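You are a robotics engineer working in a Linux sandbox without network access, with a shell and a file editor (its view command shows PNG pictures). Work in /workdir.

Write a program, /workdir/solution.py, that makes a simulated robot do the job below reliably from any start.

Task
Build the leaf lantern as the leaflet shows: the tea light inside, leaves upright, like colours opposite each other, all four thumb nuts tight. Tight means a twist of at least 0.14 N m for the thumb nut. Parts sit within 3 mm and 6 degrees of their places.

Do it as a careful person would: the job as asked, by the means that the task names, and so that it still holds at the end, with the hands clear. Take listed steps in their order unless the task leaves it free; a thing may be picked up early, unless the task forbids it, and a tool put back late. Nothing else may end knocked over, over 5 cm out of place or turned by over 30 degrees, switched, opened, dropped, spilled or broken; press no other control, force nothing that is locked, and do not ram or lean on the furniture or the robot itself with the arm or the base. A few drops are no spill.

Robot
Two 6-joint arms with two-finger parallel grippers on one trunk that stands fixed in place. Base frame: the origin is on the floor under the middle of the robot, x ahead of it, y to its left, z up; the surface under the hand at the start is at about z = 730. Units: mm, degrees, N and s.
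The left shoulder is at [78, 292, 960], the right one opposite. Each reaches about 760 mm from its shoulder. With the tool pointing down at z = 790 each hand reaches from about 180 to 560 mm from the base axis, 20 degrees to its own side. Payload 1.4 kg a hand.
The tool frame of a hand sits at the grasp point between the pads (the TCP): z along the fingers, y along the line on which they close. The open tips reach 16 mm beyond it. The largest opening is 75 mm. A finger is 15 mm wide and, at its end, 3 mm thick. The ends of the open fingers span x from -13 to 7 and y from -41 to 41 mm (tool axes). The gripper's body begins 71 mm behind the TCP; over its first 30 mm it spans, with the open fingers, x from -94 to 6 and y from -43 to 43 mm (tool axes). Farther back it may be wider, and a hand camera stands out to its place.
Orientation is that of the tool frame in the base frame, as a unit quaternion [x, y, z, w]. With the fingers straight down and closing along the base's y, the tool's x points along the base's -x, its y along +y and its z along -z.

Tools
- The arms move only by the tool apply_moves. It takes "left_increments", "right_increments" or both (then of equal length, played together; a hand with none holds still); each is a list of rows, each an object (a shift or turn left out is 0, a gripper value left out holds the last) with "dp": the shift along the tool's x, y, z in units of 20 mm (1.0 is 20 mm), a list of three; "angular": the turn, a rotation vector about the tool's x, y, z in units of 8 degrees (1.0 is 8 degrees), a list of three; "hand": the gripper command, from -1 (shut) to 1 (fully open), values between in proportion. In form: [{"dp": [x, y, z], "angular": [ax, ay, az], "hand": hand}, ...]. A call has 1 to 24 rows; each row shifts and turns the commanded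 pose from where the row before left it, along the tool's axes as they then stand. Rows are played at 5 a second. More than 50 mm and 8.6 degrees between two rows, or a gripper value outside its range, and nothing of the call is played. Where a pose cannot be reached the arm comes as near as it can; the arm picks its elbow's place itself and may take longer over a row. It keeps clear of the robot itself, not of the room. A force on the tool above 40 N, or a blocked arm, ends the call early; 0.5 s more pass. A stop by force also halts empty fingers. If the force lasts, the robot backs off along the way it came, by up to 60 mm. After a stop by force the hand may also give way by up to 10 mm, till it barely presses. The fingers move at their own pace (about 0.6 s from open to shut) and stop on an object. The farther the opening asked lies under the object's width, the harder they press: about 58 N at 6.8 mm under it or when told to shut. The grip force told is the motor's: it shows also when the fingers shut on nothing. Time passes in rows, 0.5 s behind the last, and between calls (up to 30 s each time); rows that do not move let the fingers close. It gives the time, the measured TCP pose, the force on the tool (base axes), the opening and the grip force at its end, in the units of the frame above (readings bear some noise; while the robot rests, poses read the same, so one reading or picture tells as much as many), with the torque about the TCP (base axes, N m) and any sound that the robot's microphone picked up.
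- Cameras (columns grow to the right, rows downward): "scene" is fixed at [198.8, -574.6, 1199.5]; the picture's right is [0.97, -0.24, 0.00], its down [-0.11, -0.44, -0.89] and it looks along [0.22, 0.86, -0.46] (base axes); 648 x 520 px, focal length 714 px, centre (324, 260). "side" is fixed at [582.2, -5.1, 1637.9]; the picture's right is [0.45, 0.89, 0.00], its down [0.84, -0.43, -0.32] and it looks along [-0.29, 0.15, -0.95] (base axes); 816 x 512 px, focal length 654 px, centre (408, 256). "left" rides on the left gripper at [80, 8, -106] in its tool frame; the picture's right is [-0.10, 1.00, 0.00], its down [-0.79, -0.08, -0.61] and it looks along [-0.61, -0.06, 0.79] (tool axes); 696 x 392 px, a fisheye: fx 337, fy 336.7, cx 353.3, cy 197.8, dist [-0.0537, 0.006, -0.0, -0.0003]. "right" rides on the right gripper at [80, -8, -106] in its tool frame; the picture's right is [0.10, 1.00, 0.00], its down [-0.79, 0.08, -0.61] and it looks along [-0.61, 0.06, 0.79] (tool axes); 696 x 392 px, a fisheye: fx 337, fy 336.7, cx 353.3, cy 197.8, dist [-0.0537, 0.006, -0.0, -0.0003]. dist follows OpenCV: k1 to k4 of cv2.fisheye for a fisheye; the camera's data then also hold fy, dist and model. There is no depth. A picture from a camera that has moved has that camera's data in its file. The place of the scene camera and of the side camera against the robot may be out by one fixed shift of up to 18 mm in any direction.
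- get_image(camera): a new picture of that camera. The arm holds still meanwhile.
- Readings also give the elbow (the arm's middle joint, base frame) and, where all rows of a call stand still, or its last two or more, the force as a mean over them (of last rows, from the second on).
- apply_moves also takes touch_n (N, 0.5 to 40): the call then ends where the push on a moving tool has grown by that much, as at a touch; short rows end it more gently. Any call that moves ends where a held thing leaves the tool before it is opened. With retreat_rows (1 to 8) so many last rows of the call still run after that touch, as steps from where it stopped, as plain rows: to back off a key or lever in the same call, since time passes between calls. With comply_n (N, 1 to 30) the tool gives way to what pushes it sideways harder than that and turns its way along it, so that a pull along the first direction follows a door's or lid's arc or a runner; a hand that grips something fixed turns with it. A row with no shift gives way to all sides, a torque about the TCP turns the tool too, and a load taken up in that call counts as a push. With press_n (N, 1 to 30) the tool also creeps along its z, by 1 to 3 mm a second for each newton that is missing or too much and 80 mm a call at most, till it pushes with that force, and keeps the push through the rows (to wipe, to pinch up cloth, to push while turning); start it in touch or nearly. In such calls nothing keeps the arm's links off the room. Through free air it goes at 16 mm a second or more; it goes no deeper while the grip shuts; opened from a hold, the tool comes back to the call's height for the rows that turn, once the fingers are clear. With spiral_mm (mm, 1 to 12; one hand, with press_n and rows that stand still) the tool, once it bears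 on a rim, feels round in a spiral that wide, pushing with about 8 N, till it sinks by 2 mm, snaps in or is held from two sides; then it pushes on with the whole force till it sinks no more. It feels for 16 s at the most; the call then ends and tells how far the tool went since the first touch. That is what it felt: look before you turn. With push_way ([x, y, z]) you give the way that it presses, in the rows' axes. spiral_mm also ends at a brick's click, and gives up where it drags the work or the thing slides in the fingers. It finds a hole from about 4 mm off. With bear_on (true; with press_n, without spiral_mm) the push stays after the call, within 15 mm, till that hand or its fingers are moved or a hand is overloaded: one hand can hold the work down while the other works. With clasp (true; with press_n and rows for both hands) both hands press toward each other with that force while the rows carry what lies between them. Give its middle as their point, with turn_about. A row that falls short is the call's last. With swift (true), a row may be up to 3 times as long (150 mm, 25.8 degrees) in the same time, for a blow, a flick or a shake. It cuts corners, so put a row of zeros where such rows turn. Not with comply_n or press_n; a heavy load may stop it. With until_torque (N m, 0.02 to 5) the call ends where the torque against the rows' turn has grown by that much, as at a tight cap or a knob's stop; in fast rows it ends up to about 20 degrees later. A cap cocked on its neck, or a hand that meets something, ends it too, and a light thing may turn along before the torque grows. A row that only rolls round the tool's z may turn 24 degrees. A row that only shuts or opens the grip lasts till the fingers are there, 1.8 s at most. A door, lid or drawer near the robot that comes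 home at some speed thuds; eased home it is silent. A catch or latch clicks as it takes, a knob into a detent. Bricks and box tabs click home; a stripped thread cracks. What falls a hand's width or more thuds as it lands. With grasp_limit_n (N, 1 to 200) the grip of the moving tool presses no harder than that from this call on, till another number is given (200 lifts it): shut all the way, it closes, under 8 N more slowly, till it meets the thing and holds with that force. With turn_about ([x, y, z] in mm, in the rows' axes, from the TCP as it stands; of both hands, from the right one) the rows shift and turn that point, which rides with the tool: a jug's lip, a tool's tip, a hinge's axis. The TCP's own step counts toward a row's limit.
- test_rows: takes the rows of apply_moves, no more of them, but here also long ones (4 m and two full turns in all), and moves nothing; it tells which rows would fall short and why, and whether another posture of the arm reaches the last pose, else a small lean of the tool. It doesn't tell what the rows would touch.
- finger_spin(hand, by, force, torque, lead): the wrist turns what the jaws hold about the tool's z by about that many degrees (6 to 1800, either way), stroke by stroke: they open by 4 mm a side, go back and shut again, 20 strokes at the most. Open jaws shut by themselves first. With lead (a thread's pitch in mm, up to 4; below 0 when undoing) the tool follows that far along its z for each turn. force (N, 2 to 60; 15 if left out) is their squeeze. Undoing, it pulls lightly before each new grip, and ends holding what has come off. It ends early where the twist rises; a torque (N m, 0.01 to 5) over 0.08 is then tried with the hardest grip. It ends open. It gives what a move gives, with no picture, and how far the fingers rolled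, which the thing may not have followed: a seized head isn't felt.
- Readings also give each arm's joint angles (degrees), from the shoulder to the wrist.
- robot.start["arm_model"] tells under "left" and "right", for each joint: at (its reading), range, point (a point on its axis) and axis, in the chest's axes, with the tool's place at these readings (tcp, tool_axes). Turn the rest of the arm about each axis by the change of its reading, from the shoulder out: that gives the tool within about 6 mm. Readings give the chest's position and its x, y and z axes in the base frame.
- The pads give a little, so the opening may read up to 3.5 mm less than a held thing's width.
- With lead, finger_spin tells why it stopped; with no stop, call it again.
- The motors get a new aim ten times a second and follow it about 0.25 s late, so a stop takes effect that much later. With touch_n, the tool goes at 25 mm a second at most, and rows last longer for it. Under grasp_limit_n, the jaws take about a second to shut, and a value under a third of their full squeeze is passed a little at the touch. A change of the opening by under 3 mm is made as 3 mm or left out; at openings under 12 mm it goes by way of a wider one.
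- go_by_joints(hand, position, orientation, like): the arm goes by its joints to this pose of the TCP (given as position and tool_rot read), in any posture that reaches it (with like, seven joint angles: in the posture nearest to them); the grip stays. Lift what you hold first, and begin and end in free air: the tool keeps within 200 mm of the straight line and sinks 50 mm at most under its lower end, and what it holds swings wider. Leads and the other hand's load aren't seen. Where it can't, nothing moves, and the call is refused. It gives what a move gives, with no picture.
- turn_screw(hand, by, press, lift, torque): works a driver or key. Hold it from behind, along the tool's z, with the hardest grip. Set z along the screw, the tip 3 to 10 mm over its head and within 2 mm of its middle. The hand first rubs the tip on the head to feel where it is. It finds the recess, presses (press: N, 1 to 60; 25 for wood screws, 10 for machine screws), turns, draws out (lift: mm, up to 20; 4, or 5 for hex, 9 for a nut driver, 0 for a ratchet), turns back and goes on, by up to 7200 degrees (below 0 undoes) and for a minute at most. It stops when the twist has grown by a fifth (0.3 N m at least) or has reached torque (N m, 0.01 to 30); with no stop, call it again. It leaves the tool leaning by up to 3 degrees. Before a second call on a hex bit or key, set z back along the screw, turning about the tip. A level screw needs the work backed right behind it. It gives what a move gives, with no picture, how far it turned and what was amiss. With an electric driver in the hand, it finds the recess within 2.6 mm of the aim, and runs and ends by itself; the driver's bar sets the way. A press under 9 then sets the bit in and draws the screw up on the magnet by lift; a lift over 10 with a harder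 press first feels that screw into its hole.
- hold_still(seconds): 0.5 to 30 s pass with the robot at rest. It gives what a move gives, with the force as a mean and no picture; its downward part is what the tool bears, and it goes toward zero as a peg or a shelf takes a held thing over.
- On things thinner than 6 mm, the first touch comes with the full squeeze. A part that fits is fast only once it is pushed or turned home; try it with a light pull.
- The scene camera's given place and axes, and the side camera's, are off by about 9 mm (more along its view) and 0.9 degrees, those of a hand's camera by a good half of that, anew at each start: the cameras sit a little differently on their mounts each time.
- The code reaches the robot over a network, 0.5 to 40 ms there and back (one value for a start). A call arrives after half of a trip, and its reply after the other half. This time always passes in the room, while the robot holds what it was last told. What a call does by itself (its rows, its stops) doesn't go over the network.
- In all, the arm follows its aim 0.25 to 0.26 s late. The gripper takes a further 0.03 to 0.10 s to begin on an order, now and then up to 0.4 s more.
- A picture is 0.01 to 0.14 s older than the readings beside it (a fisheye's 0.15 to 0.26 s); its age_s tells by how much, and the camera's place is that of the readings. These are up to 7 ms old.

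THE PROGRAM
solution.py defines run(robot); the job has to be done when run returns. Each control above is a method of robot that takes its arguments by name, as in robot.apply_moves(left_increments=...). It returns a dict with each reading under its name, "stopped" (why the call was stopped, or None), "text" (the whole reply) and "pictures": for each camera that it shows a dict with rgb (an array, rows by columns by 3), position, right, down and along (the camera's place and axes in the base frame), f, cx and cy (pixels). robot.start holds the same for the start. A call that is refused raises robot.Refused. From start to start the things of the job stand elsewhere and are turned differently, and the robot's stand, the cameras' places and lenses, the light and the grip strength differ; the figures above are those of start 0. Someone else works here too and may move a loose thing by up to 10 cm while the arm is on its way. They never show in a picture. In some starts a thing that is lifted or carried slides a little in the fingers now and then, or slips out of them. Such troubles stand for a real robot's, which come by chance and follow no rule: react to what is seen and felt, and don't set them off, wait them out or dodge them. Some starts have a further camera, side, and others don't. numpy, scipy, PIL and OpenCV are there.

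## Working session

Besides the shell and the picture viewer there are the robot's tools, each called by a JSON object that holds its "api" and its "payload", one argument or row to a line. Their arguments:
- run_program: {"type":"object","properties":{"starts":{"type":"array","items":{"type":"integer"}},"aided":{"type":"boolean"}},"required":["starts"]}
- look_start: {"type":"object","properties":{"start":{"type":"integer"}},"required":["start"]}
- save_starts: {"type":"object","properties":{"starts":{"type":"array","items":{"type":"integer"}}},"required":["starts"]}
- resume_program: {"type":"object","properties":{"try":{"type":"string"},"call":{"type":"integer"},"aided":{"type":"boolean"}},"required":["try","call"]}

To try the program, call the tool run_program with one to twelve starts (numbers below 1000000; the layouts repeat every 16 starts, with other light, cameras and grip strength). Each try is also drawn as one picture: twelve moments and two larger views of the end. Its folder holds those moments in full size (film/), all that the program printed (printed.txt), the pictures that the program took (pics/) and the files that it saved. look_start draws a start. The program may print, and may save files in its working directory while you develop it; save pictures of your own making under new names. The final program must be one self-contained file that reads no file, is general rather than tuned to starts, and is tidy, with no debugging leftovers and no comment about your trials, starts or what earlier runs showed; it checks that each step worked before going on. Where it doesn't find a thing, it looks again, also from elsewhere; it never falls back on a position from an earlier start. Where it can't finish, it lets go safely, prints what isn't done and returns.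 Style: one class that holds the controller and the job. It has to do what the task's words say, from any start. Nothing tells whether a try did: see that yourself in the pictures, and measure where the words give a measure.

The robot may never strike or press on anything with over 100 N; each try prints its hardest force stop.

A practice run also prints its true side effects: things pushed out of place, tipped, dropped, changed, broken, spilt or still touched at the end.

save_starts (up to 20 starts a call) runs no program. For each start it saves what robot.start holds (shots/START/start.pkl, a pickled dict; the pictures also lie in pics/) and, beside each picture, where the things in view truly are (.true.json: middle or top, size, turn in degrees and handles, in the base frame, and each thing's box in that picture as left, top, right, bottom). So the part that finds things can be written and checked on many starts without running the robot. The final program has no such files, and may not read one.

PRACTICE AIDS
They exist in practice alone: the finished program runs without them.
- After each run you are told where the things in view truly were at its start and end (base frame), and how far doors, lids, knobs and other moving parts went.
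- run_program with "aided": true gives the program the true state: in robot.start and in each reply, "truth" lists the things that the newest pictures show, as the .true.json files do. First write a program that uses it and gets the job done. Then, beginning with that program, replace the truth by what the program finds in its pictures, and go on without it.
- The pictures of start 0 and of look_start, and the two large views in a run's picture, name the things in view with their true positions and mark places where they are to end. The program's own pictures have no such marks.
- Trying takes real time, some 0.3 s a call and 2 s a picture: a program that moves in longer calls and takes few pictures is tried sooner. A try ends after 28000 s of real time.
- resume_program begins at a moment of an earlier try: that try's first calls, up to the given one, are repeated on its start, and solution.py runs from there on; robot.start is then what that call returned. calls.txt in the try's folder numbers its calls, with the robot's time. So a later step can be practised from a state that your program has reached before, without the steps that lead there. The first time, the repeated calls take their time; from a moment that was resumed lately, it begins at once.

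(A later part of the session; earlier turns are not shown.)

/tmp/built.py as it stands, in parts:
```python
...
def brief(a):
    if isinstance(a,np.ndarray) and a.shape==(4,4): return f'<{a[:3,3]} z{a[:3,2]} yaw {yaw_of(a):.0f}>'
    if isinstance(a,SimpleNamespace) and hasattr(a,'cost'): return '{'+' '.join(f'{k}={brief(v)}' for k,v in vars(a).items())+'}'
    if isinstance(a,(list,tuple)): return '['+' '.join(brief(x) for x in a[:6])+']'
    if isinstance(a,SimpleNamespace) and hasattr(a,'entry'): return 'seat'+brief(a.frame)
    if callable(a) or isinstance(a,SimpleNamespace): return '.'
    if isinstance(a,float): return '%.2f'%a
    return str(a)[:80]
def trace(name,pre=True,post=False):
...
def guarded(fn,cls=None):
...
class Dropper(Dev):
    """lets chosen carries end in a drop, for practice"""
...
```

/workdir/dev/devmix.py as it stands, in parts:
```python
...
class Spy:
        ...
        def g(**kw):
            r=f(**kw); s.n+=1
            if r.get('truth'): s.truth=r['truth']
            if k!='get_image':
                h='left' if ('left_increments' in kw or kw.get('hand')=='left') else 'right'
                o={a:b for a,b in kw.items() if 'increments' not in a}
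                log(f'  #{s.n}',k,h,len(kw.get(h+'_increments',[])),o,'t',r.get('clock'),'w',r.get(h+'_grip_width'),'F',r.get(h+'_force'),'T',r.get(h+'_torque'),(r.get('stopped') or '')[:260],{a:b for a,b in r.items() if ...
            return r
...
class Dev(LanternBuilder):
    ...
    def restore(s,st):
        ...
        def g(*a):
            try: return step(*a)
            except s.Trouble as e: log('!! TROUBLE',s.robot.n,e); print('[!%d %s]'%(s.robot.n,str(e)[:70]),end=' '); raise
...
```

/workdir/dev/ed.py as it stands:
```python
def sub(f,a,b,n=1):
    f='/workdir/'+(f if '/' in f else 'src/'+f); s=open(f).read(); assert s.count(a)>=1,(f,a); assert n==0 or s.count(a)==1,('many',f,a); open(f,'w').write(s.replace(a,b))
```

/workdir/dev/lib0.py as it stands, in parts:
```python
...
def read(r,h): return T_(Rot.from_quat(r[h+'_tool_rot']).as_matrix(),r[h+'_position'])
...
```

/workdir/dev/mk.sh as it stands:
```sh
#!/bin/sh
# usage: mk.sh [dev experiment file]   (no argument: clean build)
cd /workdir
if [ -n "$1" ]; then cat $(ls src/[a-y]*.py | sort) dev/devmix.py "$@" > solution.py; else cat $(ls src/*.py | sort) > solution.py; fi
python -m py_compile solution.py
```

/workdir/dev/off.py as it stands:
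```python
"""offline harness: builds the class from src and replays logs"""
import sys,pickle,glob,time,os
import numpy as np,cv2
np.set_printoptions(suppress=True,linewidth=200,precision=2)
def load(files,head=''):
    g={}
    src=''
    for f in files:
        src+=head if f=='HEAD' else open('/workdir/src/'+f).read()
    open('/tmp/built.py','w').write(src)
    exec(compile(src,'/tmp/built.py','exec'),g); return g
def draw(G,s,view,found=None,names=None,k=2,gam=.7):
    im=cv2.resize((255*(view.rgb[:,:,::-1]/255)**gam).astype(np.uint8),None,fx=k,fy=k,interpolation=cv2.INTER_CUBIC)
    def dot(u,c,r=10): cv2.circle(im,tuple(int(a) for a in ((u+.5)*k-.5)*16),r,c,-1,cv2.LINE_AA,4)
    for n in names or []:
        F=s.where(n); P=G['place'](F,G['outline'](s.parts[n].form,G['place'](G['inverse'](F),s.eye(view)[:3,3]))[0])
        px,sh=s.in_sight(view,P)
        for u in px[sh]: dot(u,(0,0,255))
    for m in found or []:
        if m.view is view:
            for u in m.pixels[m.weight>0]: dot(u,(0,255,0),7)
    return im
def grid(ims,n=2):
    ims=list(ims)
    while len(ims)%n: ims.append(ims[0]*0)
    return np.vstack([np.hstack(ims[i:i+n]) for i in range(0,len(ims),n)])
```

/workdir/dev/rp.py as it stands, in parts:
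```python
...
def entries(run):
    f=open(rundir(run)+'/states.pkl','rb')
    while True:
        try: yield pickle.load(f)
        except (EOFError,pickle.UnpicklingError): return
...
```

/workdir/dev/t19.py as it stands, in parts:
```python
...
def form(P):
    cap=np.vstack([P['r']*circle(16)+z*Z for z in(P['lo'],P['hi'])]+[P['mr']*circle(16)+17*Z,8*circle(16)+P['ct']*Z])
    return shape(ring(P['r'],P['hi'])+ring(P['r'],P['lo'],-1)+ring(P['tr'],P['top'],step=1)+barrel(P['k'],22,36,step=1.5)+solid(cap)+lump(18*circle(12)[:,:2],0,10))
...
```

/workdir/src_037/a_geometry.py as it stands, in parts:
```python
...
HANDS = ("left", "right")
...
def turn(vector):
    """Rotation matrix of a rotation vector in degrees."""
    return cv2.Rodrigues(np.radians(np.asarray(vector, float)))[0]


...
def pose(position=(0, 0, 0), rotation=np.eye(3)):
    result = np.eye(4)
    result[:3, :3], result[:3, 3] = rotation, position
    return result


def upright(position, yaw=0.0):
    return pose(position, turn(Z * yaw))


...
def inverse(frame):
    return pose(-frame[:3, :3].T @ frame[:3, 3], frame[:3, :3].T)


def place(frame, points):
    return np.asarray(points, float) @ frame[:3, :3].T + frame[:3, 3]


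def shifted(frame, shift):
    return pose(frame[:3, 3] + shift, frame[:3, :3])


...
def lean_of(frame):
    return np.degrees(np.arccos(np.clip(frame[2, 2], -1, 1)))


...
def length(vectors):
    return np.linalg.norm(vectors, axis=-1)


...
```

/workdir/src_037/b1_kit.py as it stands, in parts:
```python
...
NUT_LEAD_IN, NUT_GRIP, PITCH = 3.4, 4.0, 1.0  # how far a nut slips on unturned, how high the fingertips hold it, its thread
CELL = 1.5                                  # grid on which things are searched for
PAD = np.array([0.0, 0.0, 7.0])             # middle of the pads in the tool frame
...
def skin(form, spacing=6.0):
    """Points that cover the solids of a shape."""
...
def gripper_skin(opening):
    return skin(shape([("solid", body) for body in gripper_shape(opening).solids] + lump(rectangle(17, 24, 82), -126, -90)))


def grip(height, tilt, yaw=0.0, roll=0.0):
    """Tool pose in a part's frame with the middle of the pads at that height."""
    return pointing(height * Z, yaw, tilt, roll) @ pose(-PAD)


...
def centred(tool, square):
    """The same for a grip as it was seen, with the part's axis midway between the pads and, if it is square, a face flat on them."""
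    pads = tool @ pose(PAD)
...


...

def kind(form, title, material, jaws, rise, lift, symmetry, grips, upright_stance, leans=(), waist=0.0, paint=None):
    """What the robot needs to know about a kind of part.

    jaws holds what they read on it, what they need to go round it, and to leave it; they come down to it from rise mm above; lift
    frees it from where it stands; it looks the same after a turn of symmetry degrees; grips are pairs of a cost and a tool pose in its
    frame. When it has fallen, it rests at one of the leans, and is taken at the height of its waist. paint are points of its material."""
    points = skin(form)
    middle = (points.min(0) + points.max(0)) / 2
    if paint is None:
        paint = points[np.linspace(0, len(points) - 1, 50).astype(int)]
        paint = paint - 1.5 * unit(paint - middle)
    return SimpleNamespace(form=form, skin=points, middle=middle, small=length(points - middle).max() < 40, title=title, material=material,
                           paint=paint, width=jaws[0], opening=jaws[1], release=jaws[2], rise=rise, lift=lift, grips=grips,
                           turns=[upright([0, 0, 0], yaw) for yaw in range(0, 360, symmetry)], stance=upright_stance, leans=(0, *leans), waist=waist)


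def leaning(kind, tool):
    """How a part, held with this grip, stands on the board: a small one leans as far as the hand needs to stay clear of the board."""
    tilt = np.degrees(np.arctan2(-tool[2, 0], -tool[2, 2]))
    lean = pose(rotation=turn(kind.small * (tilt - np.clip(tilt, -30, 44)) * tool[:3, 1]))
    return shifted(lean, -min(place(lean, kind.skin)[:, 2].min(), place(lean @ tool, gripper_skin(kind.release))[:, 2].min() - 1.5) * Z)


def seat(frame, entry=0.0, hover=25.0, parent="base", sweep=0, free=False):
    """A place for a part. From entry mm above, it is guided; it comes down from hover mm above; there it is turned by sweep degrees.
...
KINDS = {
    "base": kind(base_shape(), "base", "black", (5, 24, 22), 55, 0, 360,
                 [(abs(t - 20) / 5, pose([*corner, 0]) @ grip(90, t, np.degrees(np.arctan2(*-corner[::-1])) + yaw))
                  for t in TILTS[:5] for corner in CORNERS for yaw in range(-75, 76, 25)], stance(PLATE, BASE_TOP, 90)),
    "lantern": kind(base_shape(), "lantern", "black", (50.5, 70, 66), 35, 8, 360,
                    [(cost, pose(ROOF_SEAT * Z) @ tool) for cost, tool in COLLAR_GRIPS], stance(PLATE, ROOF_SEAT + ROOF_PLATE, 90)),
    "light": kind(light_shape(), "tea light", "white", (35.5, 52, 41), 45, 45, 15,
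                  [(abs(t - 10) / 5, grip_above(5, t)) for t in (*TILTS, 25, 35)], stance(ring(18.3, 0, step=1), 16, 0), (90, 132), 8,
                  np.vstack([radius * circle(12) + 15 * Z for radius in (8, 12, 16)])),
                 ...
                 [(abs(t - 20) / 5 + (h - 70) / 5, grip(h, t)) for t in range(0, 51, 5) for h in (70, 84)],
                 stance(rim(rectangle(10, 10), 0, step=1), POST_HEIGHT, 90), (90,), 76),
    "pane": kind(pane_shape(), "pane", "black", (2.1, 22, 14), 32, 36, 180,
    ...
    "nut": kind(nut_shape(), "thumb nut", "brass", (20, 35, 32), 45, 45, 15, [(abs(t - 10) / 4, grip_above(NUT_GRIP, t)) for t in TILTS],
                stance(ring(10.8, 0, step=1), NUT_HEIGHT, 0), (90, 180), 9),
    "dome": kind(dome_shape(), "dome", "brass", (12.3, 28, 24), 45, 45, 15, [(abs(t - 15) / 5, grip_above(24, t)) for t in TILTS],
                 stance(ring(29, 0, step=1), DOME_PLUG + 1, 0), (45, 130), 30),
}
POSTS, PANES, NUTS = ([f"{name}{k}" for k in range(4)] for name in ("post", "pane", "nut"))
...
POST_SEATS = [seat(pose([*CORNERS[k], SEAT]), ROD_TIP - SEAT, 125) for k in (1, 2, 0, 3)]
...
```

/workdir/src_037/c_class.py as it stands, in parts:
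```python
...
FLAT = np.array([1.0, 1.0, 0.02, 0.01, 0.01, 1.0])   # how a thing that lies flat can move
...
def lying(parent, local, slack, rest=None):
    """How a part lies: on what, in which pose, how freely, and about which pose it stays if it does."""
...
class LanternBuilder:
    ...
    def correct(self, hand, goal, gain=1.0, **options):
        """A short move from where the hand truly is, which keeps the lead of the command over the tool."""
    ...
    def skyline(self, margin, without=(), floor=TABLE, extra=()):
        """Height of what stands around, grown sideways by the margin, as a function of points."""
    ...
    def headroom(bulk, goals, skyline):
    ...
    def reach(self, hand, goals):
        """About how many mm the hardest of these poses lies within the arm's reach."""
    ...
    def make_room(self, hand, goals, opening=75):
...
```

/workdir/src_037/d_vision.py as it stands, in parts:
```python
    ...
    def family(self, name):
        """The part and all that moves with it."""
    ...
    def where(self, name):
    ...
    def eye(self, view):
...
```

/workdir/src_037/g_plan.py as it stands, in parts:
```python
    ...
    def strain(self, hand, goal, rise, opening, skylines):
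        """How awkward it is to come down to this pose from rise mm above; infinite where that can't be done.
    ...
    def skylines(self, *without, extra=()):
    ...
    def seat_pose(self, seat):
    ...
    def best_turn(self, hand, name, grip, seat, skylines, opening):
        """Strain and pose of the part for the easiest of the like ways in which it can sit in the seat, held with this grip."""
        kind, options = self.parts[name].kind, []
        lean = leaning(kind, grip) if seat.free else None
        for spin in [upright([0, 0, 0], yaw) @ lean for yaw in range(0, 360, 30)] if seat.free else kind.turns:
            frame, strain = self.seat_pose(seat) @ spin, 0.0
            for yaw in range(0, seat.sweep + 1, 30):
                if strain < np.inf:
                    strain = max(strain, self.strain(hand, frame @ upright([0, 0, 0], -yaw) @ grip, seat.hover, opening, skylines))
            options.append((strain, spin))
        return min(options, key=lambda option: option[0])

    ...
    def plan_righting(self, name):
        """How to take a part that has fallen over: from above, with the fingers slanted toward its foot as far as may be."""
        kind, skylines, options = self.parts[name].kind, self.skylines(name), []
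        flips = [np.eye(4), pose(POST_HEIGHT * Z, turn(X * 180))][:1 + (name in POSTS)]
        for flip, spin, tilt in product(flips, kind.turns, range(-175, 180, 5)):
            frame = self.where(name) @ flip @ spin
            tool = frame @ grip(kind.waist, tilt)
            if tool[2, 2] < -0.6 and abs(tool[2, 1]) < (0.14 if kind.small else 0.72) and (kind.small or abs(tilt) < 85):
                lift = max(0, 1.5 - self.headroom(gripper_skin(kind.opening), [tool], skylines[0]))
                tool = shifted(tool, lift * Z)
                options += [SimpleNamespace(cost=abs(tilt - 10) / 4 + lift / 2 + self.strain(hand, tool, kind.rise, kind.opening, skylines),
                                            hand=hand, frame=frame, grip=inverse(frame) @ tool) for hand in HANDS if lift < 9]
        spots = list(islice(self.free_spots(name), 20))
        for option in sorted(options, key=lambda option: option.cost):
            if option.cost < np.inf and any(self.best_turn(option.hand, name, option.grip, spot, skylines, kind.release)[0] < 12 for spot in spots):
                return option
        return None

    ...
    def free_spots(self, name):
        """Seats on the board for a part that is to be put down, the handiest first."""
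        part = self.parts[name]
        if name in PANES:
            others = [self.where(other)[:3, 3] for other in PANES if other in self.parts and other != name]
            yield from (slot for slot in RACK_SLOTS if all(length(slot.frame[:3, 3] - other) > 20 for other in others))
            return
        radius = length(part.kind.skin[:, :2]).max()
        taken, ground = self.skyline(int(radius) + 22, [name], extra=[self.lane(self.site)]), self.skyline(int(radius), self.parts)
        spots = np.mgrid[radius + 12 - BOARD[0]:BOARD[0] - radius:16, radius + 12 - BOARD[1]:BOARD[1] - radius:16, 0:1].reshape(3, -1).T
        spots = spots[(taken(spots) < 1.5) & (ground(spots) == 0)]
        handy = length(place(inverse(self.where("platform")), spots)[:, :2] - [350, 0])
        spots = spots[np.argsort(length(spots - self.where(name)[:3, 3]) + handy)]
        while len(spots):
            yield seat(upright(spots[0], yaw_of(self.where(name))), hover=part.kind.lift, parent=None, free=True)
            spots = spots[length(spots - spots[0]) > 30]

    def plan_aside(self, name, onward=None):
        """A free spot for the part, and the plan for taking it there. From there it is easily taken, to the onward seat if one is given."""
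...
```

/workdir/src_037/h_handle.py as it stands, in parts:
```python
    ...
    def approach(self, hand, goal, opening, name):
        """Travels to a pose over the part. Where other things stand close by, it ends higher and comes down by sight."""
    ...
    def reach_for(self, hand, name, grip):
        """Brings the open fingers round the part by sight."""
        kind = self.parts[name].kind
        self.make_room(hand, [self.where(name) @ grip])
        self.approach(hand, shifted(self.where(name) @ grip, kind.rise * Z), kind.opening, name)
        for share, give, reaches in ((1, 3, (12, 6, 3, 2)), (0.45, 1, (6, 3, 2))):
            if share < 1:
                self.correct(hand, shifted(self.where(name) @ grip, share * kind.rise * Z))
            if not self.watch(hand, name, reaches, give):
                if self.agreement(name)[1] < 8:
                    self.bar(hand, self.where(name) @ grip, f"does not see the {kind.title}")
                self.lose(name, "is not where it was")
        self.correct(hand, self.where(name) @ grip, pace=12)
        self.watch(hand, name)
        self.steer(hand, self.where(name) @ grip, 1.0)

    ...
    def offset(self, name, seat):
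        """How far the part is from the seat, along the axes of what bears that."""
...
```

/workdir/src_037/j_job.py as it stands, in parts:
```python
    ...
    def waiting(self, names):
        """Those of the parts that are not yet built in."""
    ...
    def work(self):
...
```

```bash
cd /workdir/dev; cat > e40.py <<'EOF'
from ed import sub
sub('b1_kit.py','''upright_stance, leans=(), waist=0.0, paint=None):''','''upright_stance, leans=(), waists=(), paint=None):''')
sub('b1_kit.py','''When it has fallen, it rests at one of the leans, and is taken at the height of its waist.''','''When it has fallen, it rests at one of the leans, and is taken at a height among its waists.''')
sub('b1_kit.py','''leans=(0, *leans), waist=waist)''','''leans=(0, *leans), waists=waists)''')
sub('b1_kit.py','''(90, 132), 8,''','''(90, 132), (8,),''')
sub('b1_kit.py','''POST_HEIGHT, 90), (90,), 76),''','''POST_HEIGHT, 90), (90,), (76, 50, 90)),''')
sub('b1_kit.py','''(90, 180), 9),''','''(90, 180), (9,)),''')
sub('b1_kit.py','''(45, 130), 30),''','''(45, 130), (30,)),''')
sub('b1_kit.py','''    """How a part, held with this grip, stands on the board: a small one leans as far as the hand needs to stay clear of the board."""
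    tilt = np.degrees(np.arctan2(-tool[2, 0], -tool[2, 2]))
    lean = pose(rotation=turn(kind.small * (tilt - np.clip(tilt, -30, 44)) * tool[:3, 1]))
''','''    """How a part, held with this grip, is set on the board.

    A small one leans as far as the hand needs to stay clear of the board; a long one that is held crosswise is laid down."""
    tilt = np.degrees(np.arctan2(-tool[2, 0], -tool[2, 2]))
    angle = tilt - np.clip(tilt, -30, 44) if kind.small else 90 * np.sign(tilt) * (abs(tilt) > CROSSWISE)
    lean = pose(rotation=turn(angle * tool[:3, 1])) @ pose(-kind.middle * Z)
''')
sub('b1_kit.py','''def leaning(kind, tool):''','''def fouls(kind, tool):
    """Whether the fingers would meet the part before they have closed on it with this grip."""
    points = place(tool, gripper_skin(round(kind.width) + 3))
    return any(((points @ body.planes[:, :3].T + body.planes[:, 3]).max(1) < 0).any() for body in kind.form.solids)


def leaning(kind, tool):''')
sub('b1_kit.py','''CELL = 1.5  ''','''CROSSWISE = 63                              # tilt of the fingers on a post beyond which it cannot be stood on the board
CELL = 1.5  ''')
sub('g_plan.py','''        for flip, spin, tilt in product(flips, kind.turns, range(-175, 180, 5)):
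            frame = self.where(name) @ flip @ spin
            tool = frame @ grip(kind.waist, tilt)
            if tool[2, 2] < -0.6 and abs(tool[2, 1]) < (0.14 if kind.small else 0.72) and (kind.small or abs(tilt) < 85):
                lift = max(0, 1.5 - self.headroom(gripper_skin(kind.opening), [tool], skylines[0]))
                tool = shifted(tool, lift * Z)
                options += [SimpleNamespace(cost=abs(tilt - 10) / 4 + lift / 2 + self.strain(hand, tool, kind.rise, kind.opening, skylines),
                                            hand=hand, frame=frame, grip=inverse(frame) @ tool) for hand in HANDS if lift < 9]
''','''        holds = [(abs(tilt - 10) / 4 + 3 * rank + 25 * (abs(tilt) > CROSSWISE), grip(waist, tilt))
                 for rank, waist in enumerate(kind.waists) for tilt in range(-175, 180, 5) if not fouls(kind, grip(waist, tilt))]
        for flip, spin, (cost, hold) in product(flips, kind.turns, holds):
            frame = self.where(name) @ flip @ spin
            tool = frame @ hold
            if tool[2, 2] < -0.6 and abs(tool[2, 1]) < (0.14 if kind.small else 0.72):
                lift = max(0, 1.5 - self.headroom(gripper_skin(kind.opening), [tool], skylines[0]))
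                tool = shifted(tool, lift * Z)
                options += [SimpleNamespace(cost=cost + lift / 2 + self.strain(hand, tool, kind.rise, kind.opening, skylines),
                                            hand=hand, frame=frame, grip=inverse(frame) @ tool) for hand in HANDS if lift < 9]
''')
sub('g_plan.py','''        radius = length(part.kind.skin[:, :2]).max()
''','''        lean = leaning(part.kind, inverse(part.local)) if part.parent in HANDS else np.eye(4)
        radius = length(place(lean, part.kind.skin)[:, :2]).max()
''')
sub('h_handle.py','''        """Brings the open fingers round the part by sight."""
        kind = self.parts[name].kind
        self.make_room(hand, [self.where(name) @ grip])
        self.approach(hand, shifted(self.where(name) @ grip, kind.rise * Z), kind.opening, name)
''','''        """Brings the open fingers round the part by sight; round a fallen one also by touch, and from under what overhangs."""
        kind, lean = self.parts[name].kind, lean_of(self.where(name))
        rise, care = kind.rise * (Z if lean < 115 else -(self.where(name) @ grip)[:3, 2]), {"touch_n": 16} if lean > 30 else {}
        self.make_room(hand, [self.where(name) @ grip])
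        self.approach(hand, shifted(self.where(name) @ grip, rise), kind.opening, name)
''')
sub('h_handle.py','''share * kind.rise * Z))''','''share * rise), **care)''')
sub('h_handle.py','''        self.correct(hand, self.where(name) @ grip, pace=12)
''','''        self.correct(hand, self.where(name) @ grip, pace=12, **care)
''')
EOF
python e40.py; grep -n "waist" ../src/* *.py | grep -v e40 | cut -c1-160; cd ..; sh dev/mk.sh dev/x8.py; cat dev/rp.py | head -40; grep -n "class Dropper" -A48 dev/*.py | cut -c1-220 | head -80
```

```text
../src/b1_kit.py:152:def kind(form, title, material, jaws, rise, lift, symmetry, grips, upright_stance, leans=(), waists=(), paint=None):
../src/b1_kit.py:157:    frame. When it has fallen, it rests at one of the leans, and is taken at a height among its waists. paint are points of its material.""
../src/b1_kit.py:165:                           turns=[upright([0, 0, 0], yaw) for yaw in range(0, 360, symmetry)], stance=upright_stance, leans=(0, *leans), wa
../src/g_plan.py:63:        holds = [(abs(tilt - 10) / 4 + 3 * rank + 25 * (abs(tilt) > CROSSWISE), grip(waist, tilt))
../src/g_plan.py:64:                 for rank, waist in enumerate(kind.waists) for tilt in range(-175, 180, 5) if not fouls(kind, grip(waist, tilt))]
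"""replay looks: rp.py RUN OUT n[,zoom[,name]] ..."""
from off import *
import types
def build():
    src=''.join(open(f).read() for f in sorted(glob.glob('/workdir/src/[a-y]*.py')))+open('/workdir/dev/devmix.py').read()
    open('/tmp/built.py','w').write(src); g={'__name__':'off'}; exec(compile(src,'/tmp/built.py','exec'),g); return g
G=build(); globals().update({k:v for k,v in G.items() if k[0]!='_' and k not in('log',)})
def rundir(run): return f'/workdir/runs/{run}' if os.path.isdir(f'/workdir/runs/{run}') else sorted(glob.glob(f'/workdir/runs/{run}*'))[-1]
def entries(run):
    f=open(rundir(run)+'/states.pkl','rb')
    while True:
        try: yield pickle.load(f)
        except (EOFError,pickle.UnpicklingError): return
def picfile(run,n):
    R=rundir(run); calls=[int(l.split()[0]) for l in open(R+'/calls.txt') if 'get_image' in l]
    pics=sorted([f for f in glob.glob(R+'/pics/*.png') if not os.path.basename(f).startswith('000_')],key=lambda f:int(os.path.basename(f).split('_')[0]))
    return dict(zip(calls[::-1],pics[::-1]))[n]
def revive(run,d):
    s=Dev.__new__(Dev); s.restore(d['state']); views=[]
    for h,n,lens,*x in d.get('views',[]):
        v=s.develop(h,dict(lens,rgb=cv2.imread(picfile(run,n))[:,:,::-1])); v.n=n; views.append(v)
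        if not h: v.eye=x[0]; v.inside=np.unpackbits(x[1])[:v.inside.size].reshape(v.inside.shape)>0
    return s,views
def crop(s,v,found,names,k,centre=None,size=(700,440),gam=.6):
    im=draw(G,s,v,found,names,k,gam)
    if centre is None: return im
    u=(project(v.lens,place(inverse(s.eye(v)),centre))+.5)*k
    return cv2.getRectSubPix(im,size,(float(u[0]),float(u[1])))
if __name__=='__main__':
    run=sys.argv[1]; ims=[]; E={}
    for d in entries(run):
        for v in d.get('views',[]):
            if v[0]: E[v[1]]=d
    for a in sys.argv[3:]:
        a=a.split(','); n=min(k for k in E if k>=int(a[0])); d=E[n]; s,views=revive(run,d)
        f=s.study(views,d['names'],d['reaches'],d['slack']); v=[v for v in views if v.n==n][0]
        k=float(a[1]) if len(a)>1 else 1
        c=place(s.where(a[2]),[0,0,float(a[3]) if len(a)>3 else 10]) if len(a)>2 else None
        im=crop(s,v,f if k>1.5 else None,[] if len(a)>4 else ['board']+d['names'],k,c)
        if c is None: im=cv2.resize(im,(700,440)) if k==1 else im
dev/devmix.py:114:class Dropper(Dev):
dev/devmix.py-115-    """lets chosen carries end in a drop, for practice"""
dev/devmix.py-116-    odds={}; most=1
dev/devmix.py-117-    def __init__(s,robot):
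dev/devmix.py-118-        super().__init__(robot); s.fuse=None; s.drops={}; s.rescue=False
dev/devmix.py-119-        s.rng=np.random.default_rng(int(abs(sum(robot.start['left_joint angles']+robot.start['right_joint angles'])*1000+robot.start['pictures']['scene']['rgb'].sum()))%2**31)
dev/devmix.py-120-        call=robot.apply_moves
dev/devmix.py-121-        def moves(**k):
dev/devmix.py-122-            h='left' if 'left_increments' in k else 'right'; rows=k[h+'_increments']
dev/devmix.py-123-            if s.fuse is not None and s.arms[h].load:
dev/devmix.py-124-                for i,r in enumerate(rows):
dev/devmix.py-125-                    s.fuse-=length(np.array(r['dp']))>.2
dev/devmix.py-126-                    if s.fuse<0:
dev/devmix.py-127-                        s.fuse=None; w=s.width(h); log('** DROP',s.arms[h].load); print('*drop',end=' ')
dev/devmix.py-128-                        call(**{h+'_increments':rows[:i]+[dict(r,hand=(w+6)/37.5-1)]})
dev/devmix.py-129-                        return dict(call(**{h+'_increments':[{'hand':-1}]}),stopped='the held thing left the tool')
dev/devmix.py-130-            return call(**k)
dev/devmix.py-131-        robot.apply_moves=moves
dev/devmix.py-132-    def fetch(s,names,seat):
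dev/devmix.py-133-        s.fuse=None; return super().fetch(names,seat)
dev/devmix.py-134-    def set_aside(s,*a):
dev/devmix.py-135-        s.rescue=True; s.fuse=None
dev/devmix.py-136-        try: return super().set_aside(*a)
dev/devmix.py-137-        finally: s.rescue=False
dev/devmix.py-138-    def pick(s,hand,name,grip):
dev/devmix.py-139-        k=name.rstrip('0123')
dev/devmix.py-140-        if not s.rescue and name not in s.drops and s.arms[hand].load!=name:
dev/devmix.py-141-            s.drops[name]=s.rng.random()<s.odds.get(k,0)
dev/devmix.py-142-            if s.drops[name]: s.fuse=int(s.rng.integers(2,13))
dev/devmix.py-143-        return super().pick(hand,name,grip)
dev/devmix.py-144-    def let_go(s,*a): s.fuse=None; return super().let_go(*a)
dev/devmix.py-145-    def start_nut(s,*a): s.fuse=None; return super().start_nut(*a)
dev/devmix.py-146-    def locate(s,name,views,*a):
dev/devmix.py-147-        r=super().locate(name,views,*a)
dev/devmix.py-148-        if r and not a: log('** FOUND',name,brief(s.where(name)),s.parts[name].parent,'%.2f'%s.parts[name].support); print('@%s %.0f,%.0f,%.0f L%.0f'%(name,*place(s.where(name),s.parts[name].kind.middle
dev/devmix.py-149-        return r
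```

```bash
cd /workdir/dev; cat > q7.py <<'EOF'
from rp import *
import time
rng=np.random.default_rng(int(sys.argv[2]))
def tilt_of(t): return np.degrees(np.arctan2(-t[2,0],-t[2,2]))
def chain(s,name):
    out=[]
    for k in range(3):
        p=s.plan_righting(name)
        if p is None: return out+['NOGRIP']
        part=s.parts[name]; s.parts[p.hand].local=p.frame@p.grip
        part.parent,part.local,s.arms[p.hand].load=p.hand,inverse(centred(p.grip,True)),name
        out.append('%s t%.0f h%.0f'%(p.hand[0],tilt_of(p.grip),place(p.grip,PAD)[2]))
        seat_=[x for x in POST_SEATS if not any(n in s.family('base') and length(s.offset(n,x)[:2])<10 for n in POSTS)][0]
        plan,spot=s.plan_aside(name,seat_)
        if not plan: return out+['NOSPOT']
        s.arms[p.hand].load=None; vars(part).update(lying(None,plan.end,FLAT))
        if lean_of(plan.end)<30: return out+['ok']
        out.append('@%.0f,%.0f'%tuple(place(plan.end,[0,0,50])[:2]))
    return out+['LOOP']
from collections import Counter
tot=Counter()
for R in sorted(glob.glob('/workdir/runs/'+sys.argv[1]+'*')):
    run=os.path.basename(R)
    marks=[d for d in entries(run) if d['tag']=='mark' and 'light' in d['state']['parts'] and d['state']['parts']['light']['parent']=='base' and not d['state']['missing']
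           and 0<sum(d['state']['parts'][p]['parent']=='base' for p in POSTS)<4 and not any(d['state']['parts'][p]['parent'] in HANDS for p in POSTS)]
    for k in range(int(sys.argv[3])):
        d=marks[rng.integers(len(marks))]; s=Dev.__new__(Dev); s.restore(d['state']); s.barred=[]
        name=rng.choice(s.waiting(POSTS)); a=s.where(name)[:3,3]; b=s.where('base')[:3,3]; g=s.skyline(1,[name])
        while True:
            p=(a+(b-a)*rng.uniform(0.1,.9)+rng.normal(size=3)*55+[25,0,0])*[1,1,0]
            f=upright(p+10*Z,rng.uniform(0,360))@pose(rotation=turn(X*90))@pose(-50*Z)
            h=g(place(f,KINDS['post'].skin))
            if h.max()<2 and np.median(h)>=0: break
        vars(s.parts[name]).update(lying(None,f,FLAT)); t=time.time()
        o=chain(s,name); tot[o[-1],len(o)]+=1
        if len(o)>2 or o[-1]!='ok': print(run[-3:],'(%.0f,%.0f d%.0f)'%(*place(inverse(s.where('platform')),p)[:2],length(p-b)),*o,'%.0fs'%(time.time()-t),flush=True)
print(tot)
EOF
grep -n "def restore" -A14 devmix.py | cut -c1-200; (timeout 500 python q7.py 036 1 4 > /tmp/q7a.txt 2>&1 &) ; timeout 500 python q7.py 034 2 4 2>&1 | tail -30; sleep 5; cat /tmp/q7a.txt
```

```text
27:    def restore(s,st):
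28-        forms=dict(boar=board_shape,room=room_shape,plat=platform_shape)
29-        s.arms=st['arms']; [vars(a).setdefault('laden',False) for a in s.arms.values()]; s.reply=st['reply']; vars(s).update(st['rest'])
30-        def un(parts):
31-            out={}
32-            for n,p in parts.items():
33-                if n=='z': continue
34-                k=KINDS.get(p.get('kind') or n.rstrip('0123'))
35-                out[n]=SimpleNamespace(**dict({'haunts':[],'lost_at':p['local'][:3,3]},**dict(p,kind=k)),form=gripper_shape(s.arms[n].opening) if n in HANDS else k.form if k else forms[n[:4]]())
36-            return out
37-        s.parts=un(st['parts']); s.missing=un(st.get('missing',{}))
38-    def keep(s,tag,**kw):
39-        with open('states.pkl','ab') as f: pickle.dump(dict(tag=tag,n=s.robot.n,state=s.state(),**kw),f)
40-    def run_rows(s,hand,aims,*a,**k):
41-        A=s.arms[hand]; b=(A.aim,s.reading(hand))
t81 (488,10 d126) l t105 h76 NOSPOT 2s
t81 (493,21 d135) l t110 h76 NOSPOT 2s
t84 (327,82 d167) l t-75 h76 @-96,-169 r t60 h76 ok 5s
t84 (368,-21 d86) r t80 h90 @-96,-169 r t55 h76 ok 6s
t89 (466,44 d100) l t95 h76 NOSPOT 2s
t90 (472,51 d100) l t110 h76 NOSPOT 2s
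t91 (537,23 d135) l t115 h76 NOSPOT 2s
t92 (512,7 d109) NOGRIP 0s
t93 (262,291 d374) NOGRIP 0s
t95 (571,39 d167) r t130 h76 @-96,-265 r t-40 h76 ok 4s
t95 (561,116 d199) l t-85 h90 NOSPOT 2s
Counter({('ok', 2): 37, ('NOSPOT', 2): 6, ('ok', 4): 3, ('NOGRIP', 1): 2})
300 (537,73 d170) l t120 h90 @48,151 l t-45 h50 ok 4s
301 (492,58 d93) NOGRIP 0s
303 (560,84 d178) l t115 h76 NOSPOT 2s
305 (514,11 d148) l t-85 h90 NOSPOT 2s
307 (380,63 d105) l t75 h76 @80,151 l t55 h50 ok 5s
309 (558,52 d168) r t130 h76 @-96,-297 r t-40 h76 ok 5s
310 (465,63 d116) l t100 h76 @-112,-121 r t60 h76 ok 5s
310 (423,52 d90) NOGRIP 0s
312 (487,-76 d117) r t-100 h76 NOSPOT 2s
```

```bash
cd /workdir/dev; cat > e41.py <<'EOF'
from ed import sub
sub('g_plan.py','''        lean = leaning(part.kind, inverse(part.local)) if part.parent in HANDS else np.eye(4)
        radius = length(place(lean, part.kind.skin)[:, :2]).max()
''','''        radius = length(part.kind.skin[:, :2]).max()
''')
sub('g_plan.py','''            frame, strain = self.seat_pose(seat) @ spin, 0.0
''','''            frame = self.seat_pose(seat) @ spin
            strain = np.inf if seat.free and skylines[2](place(frame, kind.skin)).max() > 2 else 0.0
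''')
sub('g_plan.py','''        holds = [(abs(tilt - 10) / 4 + 3 * rank + 25 * (abs(tilt) > CROSSWISE), grip(waist, tilt))
                 for rank, waist in enumerate(kind.waists) for tilt in range(-175, 180, 5) if not fouls(kind, grip(waist, tilt))]
''','''        holds = [(abs(tilt - 10) / 4 + 3 * rank + abs(yaw) + 25 * (abs(tilt) > CROSSWISE), grip(waist, tilt, yaw))
                 for rank, waist in enumerate(kind.waists) for tilt in range(-175, 180, 5) if not fouls(kind, grip(waist, tilt))
                 for yaw in ([0] if kind.small else [0, -12, 12, -22, 22])]
''')
EOF
python e41.py; (timeout 550 python q7.py 036 1 4 > /tmp/q7a.txt 2>&1 &) ; timeout 550 python q7.py 034 2 4 2>&1 | tail -30; sleep 25; cat /tmp/q7a.txt
```

```text
t81 (488,10 d126) l t105 h76 @-149,210 l t60 h76 ok 5s
t84 (368,-21 d86) r t80 h90 @-133,-14 r t-45 h76 ok 6s
t89 (466,44 d100) l t95 h76 @-117,2 l t-50 h76 ok 7s
t93 (262,291 d374) l t95 h76 @-117,162 l t-50 h76 ok 6s
t95 (571,39 d167) r t130 h76 @27,-110 r t-50 h76 ok 5s
t95 (561,116 d199) l t-85 h90 @59,114 l t115 h76 @-149,226 l t-45 h50 ok 7s
Counter({('ok', 2): 42, ('ok', 4): 5, ('ok', 6): 1})
301 (492,58 d93) l t100 h90 @-117,34 l t-40 h50 ok 6s
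303 (560,84 d178) l t115 h76 @-149,114 l t-40 h50 ok 6s
312 (487,-76 d117) r t-100 h76 @-85,-206 r t-40 h76 ok 4s
Counter({('ok', 2): 45, ('ok', 4): 3})
```

```bash
cd /workdir/dev; cat > q8.py <<'EOF'
from rp import *
import time
def tilt_of(t): return np.degrees(np.arctan2(-t[2,0],-t[2,2]))
for run,name in (('037_start324','post'),('037_start325','dome'),('037_start330','dome'),('037_start339','nut')):
    ds=[(d,n) for d in entries(run) if d['tag']=='mark' for n,p in d['state']['parts'].items() if n.startswith(name) and p['parent'] is None and lean_of(p['local'])>60]
    for d,n in (ds[0],ds[-1]):
        s=Dev.__new__(Dev); s.restore(d['state']); s.barred=[]
        W=s.where(n); R=inverse(s.where('platform'))@W
        print(run,d['n'],n,brief(W),'robot',R[:3,3].round(),'axis',R[:3,2].round(2),'base',brief(s.where('base')))
        p=s.plan_righting(n)
        print('   ',p and (p.hand,round(p.cost,1),tilt_of(p.grip).round(),place(p.grip,PAD).round(),(p.frame@p.grip)[:3,2].round(2)))
k=KINDS['dome']
print([t for t in range(-175,180,5) if not fouls(k,grip(30,t))])
print([t for t in range(-175,180,5) if not fouls(k,grip(33,t))])
for n in ('nut','light','post'):
  for w in KINDS[n].waists: print(n,w,[t for t in range(-175,180,5) if fouls(KINDS[n],grip(w,t))])
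EOF
python q8.py
```

```text
037_start324 188 post3 <[182.2   30.43  11.85] z[-0.71  0.7  -0.  ] yaw -135> robot [580.   4. 744.] axis [-0.71  0.7   0.01] base <[54.94  0.39  1.15] z[-0. -0.  1.] yaw -0>
    ('left', np.float64(26.2), np.float64(-40.0), array([ 9.,  0., 90.]), array([ 0.55, -0.54, -0.64]))
037_start324 236 post3 <[182.2   30.43  11.85] z[-0.71  0.7  -0.  ] yaw -135> robot [580.   4. 744.] axis [-0.71  0.7   0.01] base <[55.23  0.    1.16] z[-0. -0.  1.] yaw -0>
    ('left', np.float64(26.2), np.float64(-40.0), array([ 9.,  0., 90.]), array([ 0.55, -0.54, -0.64]))Traceback (most recent call last):
  File "/workdir/dev/q8.py", line 6, in <module>
    for d,n in (ds[0],ds[-1]):
                ~~^^^
IndexError: list index out of range
```

```bash
cd /workdir/dev; python - <<'EOF'
s=open('q8.py').read()
s=s.replace("d['state']['parts'].items()","{**d['state']['parts'],**d['state']['missing']}.items()").replace("s.barred=[]\n","s.barred=[]; s.parts.update(s.missing)\n").replace("('037_start324','post'),","")
open('q8.py','w').write(s)
EOF
python q8.py
```

```text
037_start325 1814 dome <[ -71.14 -159.77   29.53] z[ 0.67 -0.36 -0.64] yaw 152> robot [ 434. -141.  763.] axis [ 0.67 -0.36 -0.65] base <[56.03  0.67  0.94] z[ 0. -0.  1.] yaw -0>
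    None
037_start325 1814 dome <[ -71.14 -159.77   29.53] z[ 0.67 -0.36 -0.64] yaw 152> robot [ 434. -141.  763.] axis [ 0.67 -0.36 -0.65] base <[56.03  0.67  0.94] z[ 0. -0.  1.] yaw -0>
    None
037_start330 1889 dome <[ 129.14 -163.06   28.6 ] z[ 0.21  0.7  -0.68] yaw -105> robot [563. -34. 765.] axis [ 0.19  0.71 -0.68] base <[ 1.7  11.49  0.97] z[0. 0. 1.] yaw 0>
    None
037_start330 1889 dome <[ 129.14 -163.06   28.6 ] z[ 0.21  0.7  -0.68] yaw -105> robot [563. -34. 765.] axis [ 0.19  0.71 -0.68] base <[ 1.7  11.49  0.97] z[0. 0. 1.] yaw 0>
    None
037_start339 920 nut1 <[ 21.62  -8.94 128.37] z[ 0.21 -0.98  0.  ] yaw 12> robot [425.  14. 863.] axis [ 0.21 -0.98 -0.01] base <[-10.26 -63.64   1.26] z[ 0. -0.  1.] yaw 0>
    None
037_start339 999 nut1 <[ 20.8  -26.87 128.36] z[-0.24  0.97 -0.  ] yaw -166> robot [425.  -4. 863.] axis [-0.24  0.97  0.01] base <[-10.03 -64.4    1.8 ] z[-0.  0.  1.] yaw 0>
    None
[80, 85, 90, 95, 100]
[-20, -15, -10, -5, 0, 5, 10, 15, 20, 25, 50, 55, 60, 65, 70, 75, 80, 85, 90, 95, 100, 105, 110]
nut 9 []
light 8 []
post 76 [-175, -170, -165, 170, 175]
post 50 []
post 90 [-175, -170, -165, -160, -155, -150, -145, -140, 170, 175]
```

```bash
cd /workdir/dev; cat > e42.py <<'EOF'
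from ed import sub
sub('g_plan.py','''                 for rank, waist in enumerate(kind.waists) for tilt in range(-175, 180, 5) if not fouls(kind, grip(waist, tilt))
                 for yaw in ([0] if kind.small else [0, -12, 12, -22, 22])]
''','''                 for rank, waist in enumerate(kind.waists) for tilt in range(-175, 180, 5) for yaw in ([0] if kind.small else [0, -12, 12, -22, 22])]
''')
sub('g_plan.py','''                options += [SimpleNamespace(cost=cost + lift / 2 + self.strain(hand, tool, kind.rise, kind.opening, skylines),
                                            hand=hand, frame=frame, grip=inverse(frame) @ tool) for hand in HANDS if lift < 9]
''','''                if lift < 9 and not fouls(kind, inverse(frame) @ tool):
                    options += [SimpleNamespace(cost=cost + lift / 2 + self.strain(hand, tool, kind.rise, kind.opening, skylines),
                                                hand=hand, frame=frame, grip=inverse(frame) @ tool) for hand in HANDS]
''')
sub('b1_kit.py','''(45, 130), (30,)),''','''(45, 130), (31, 33)),''')
EOF
python e42.py; cat >> q8.py <<'EOF'
EOF
python - <<'EOF'
s=open('q8.py').read()
s=s[:s.index("k=KINDS['dome']")].replace("(ds[0],ds[-1])","ds[:1]")
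s+='''        kind=s.parts[n].kind; sk=s.skylines(n)
        for w,t,spin in product(kind.waists,range(-175,180,5),kind.turns):
            f=W@spin; tool=f@grip(w,t)
            if tool[2,2]<-.6 and abs(tool[2,1])<.14:
                lift=max(0,1.5-s.headroom(gripper_skin(kind.opening),[tool],sk[0])); tool=shifted(tool,lift*Z)
                if lift<16 and (name=='nut' and t%15==0 or not fouls(kind,inverse(f)@tool)): print('     ',w,t,'lift %.1f'%lift,fouls(kind,inverse(f)@tool),tool[:3,2].round(2),[(round(s.strain(h,tool,kind.rise,kind.opening,sk),1),round(s.reach(h,[tool]))) for h in HANDS])
'''
open('q8.py','w').write(s)
EOF
python q8.py | sed 's/np.float64//g'
```

```text
037_start325 1814 dome <[ -71.14 -159.77   29.53] z[ 0.67 -0.36 -0.64] yaw 152> robot [ 434. -141.  763.] axis [ 0.67 -0.36 -0.65] base <[56.03  0.67  0.94] z[ 0. -0.  1.] yaw -0>
    None
037_start330 1889 dome <[ 129.14 -163.06   28.6 ] z[ 0.21  0.7  -0.68] yaw -105> robot [563. -34. 765.] axis [ 0.19  0.71 -0.68] base <[ 1.7  11.49  0.97] z[0. 0. 1.] yaw 0>
    None
037_start339 920 nut1 <[ 21.62  -8.94 128.37] z[ 0.21 -0.98  0.  ] yaw 12> robot [425.  14. 863.] axis [ 0.21 -0.98 -0.01] base <[-10.26 -63.64   1.26] z[ 0. -0.  1.] yaw 0>
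    None
```

```bash
cd /workdir/dev; python - <<'EOF'
from ed import sub
sub('b1_kit.py','''(45, 130), (31, 33)),''','''(45, 130), (31, 36)),''')
EOF
python q8.py | sed 's/np.float64//g'
```

```text
037_start325 1814 dome <[ -71.14 -159.77   29.53] z[ 0.67 -0.36 -0.64] yaw 152> robot [ 434. -141.  763.] axis [ 0.67 -0.36 -0.65] base <[56.03  0.67  0.94] z[ 0. -0.  1.] yaw -0>
    ('right', (66.6), (110.0), array([-5.,  0., 31.]), array([-0.3 ,  0.16, -0.94]))
      36 105 lift 10.3 False [-0.37  0.2  -0.91] [(inf, -201), (inf, -17)]
      36 110 lift 7.0 False [-0.3   0.16 -0.94] [(inf, -183), ((10.1), 19)]
037_start330 1889 dome <[ 129.14 -163.06   28.6 ] z[ 0.21  0.7  -0.68] yaw -105> robot [563. -34. 765.] axis [ 0.19  0.71 -0.68] base <[ 1.7  11.49  0.97] z[0. 0. 1.] yaw 0>
    None
      36 105 lift 9.5 False [-0.12 -0.45 -0.88] [(inf, -64), (inf, -171)]
      36 110 lift 8.9 False [-0.1  -0.38 -0.92] [(inf, -65), (inf, -156)]
037_start339 920 nut1 <[ 21.62  -8.94 128.37] z[ 0.21 -0.98  0.  ] yaw 12> robot [425.  14. 863.] axis [ 0.21 -0.98 -0.01] base <[-10.26 -63.64   1.26] z[ 0. -0.  1.] yaw 0>
    None
```

```bash
cd /workdir/dev; timeout 400 python dry.py 5 2>&1 | tail -5 | cut -c1-400; cat > x15.py <<'EOF'

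Dropper.odds=dict(post=.4,nut=.1,dome=.6)
trace('make_way'); trace('site_clear_of',False,True); trace('crown')
def job(s): s.work()
run=guarded(job,Dropper)
EOF
cd ..; sh dev/mk.sh dev/x15.py
```

```text
5 [500.  22.] 69s site[415. -40.] board[-85. -62.] ASIDE nut1:r10 ASIDE nut2:l10 ASIDE nut3:l10 ASIDE dome:r10 drag light:r25 post2:l45 post3:l25 post1:l25 post0:l20 pane0:r25 pane1:r20 pane2:r15r-11 pane3:r23r-21 roof:l20 (blind) nut2:r10 nut3:l10 nut0:l20 (blind) nut1:r0 [r180 NOPIN c51] [l180 NOPIN c51] [l135 NOPIN c56] [r180 NOPIN c50] [r90 pin40 c26] [l135 pin40 c26] [l90 pin40 c27] [r135 pin
```

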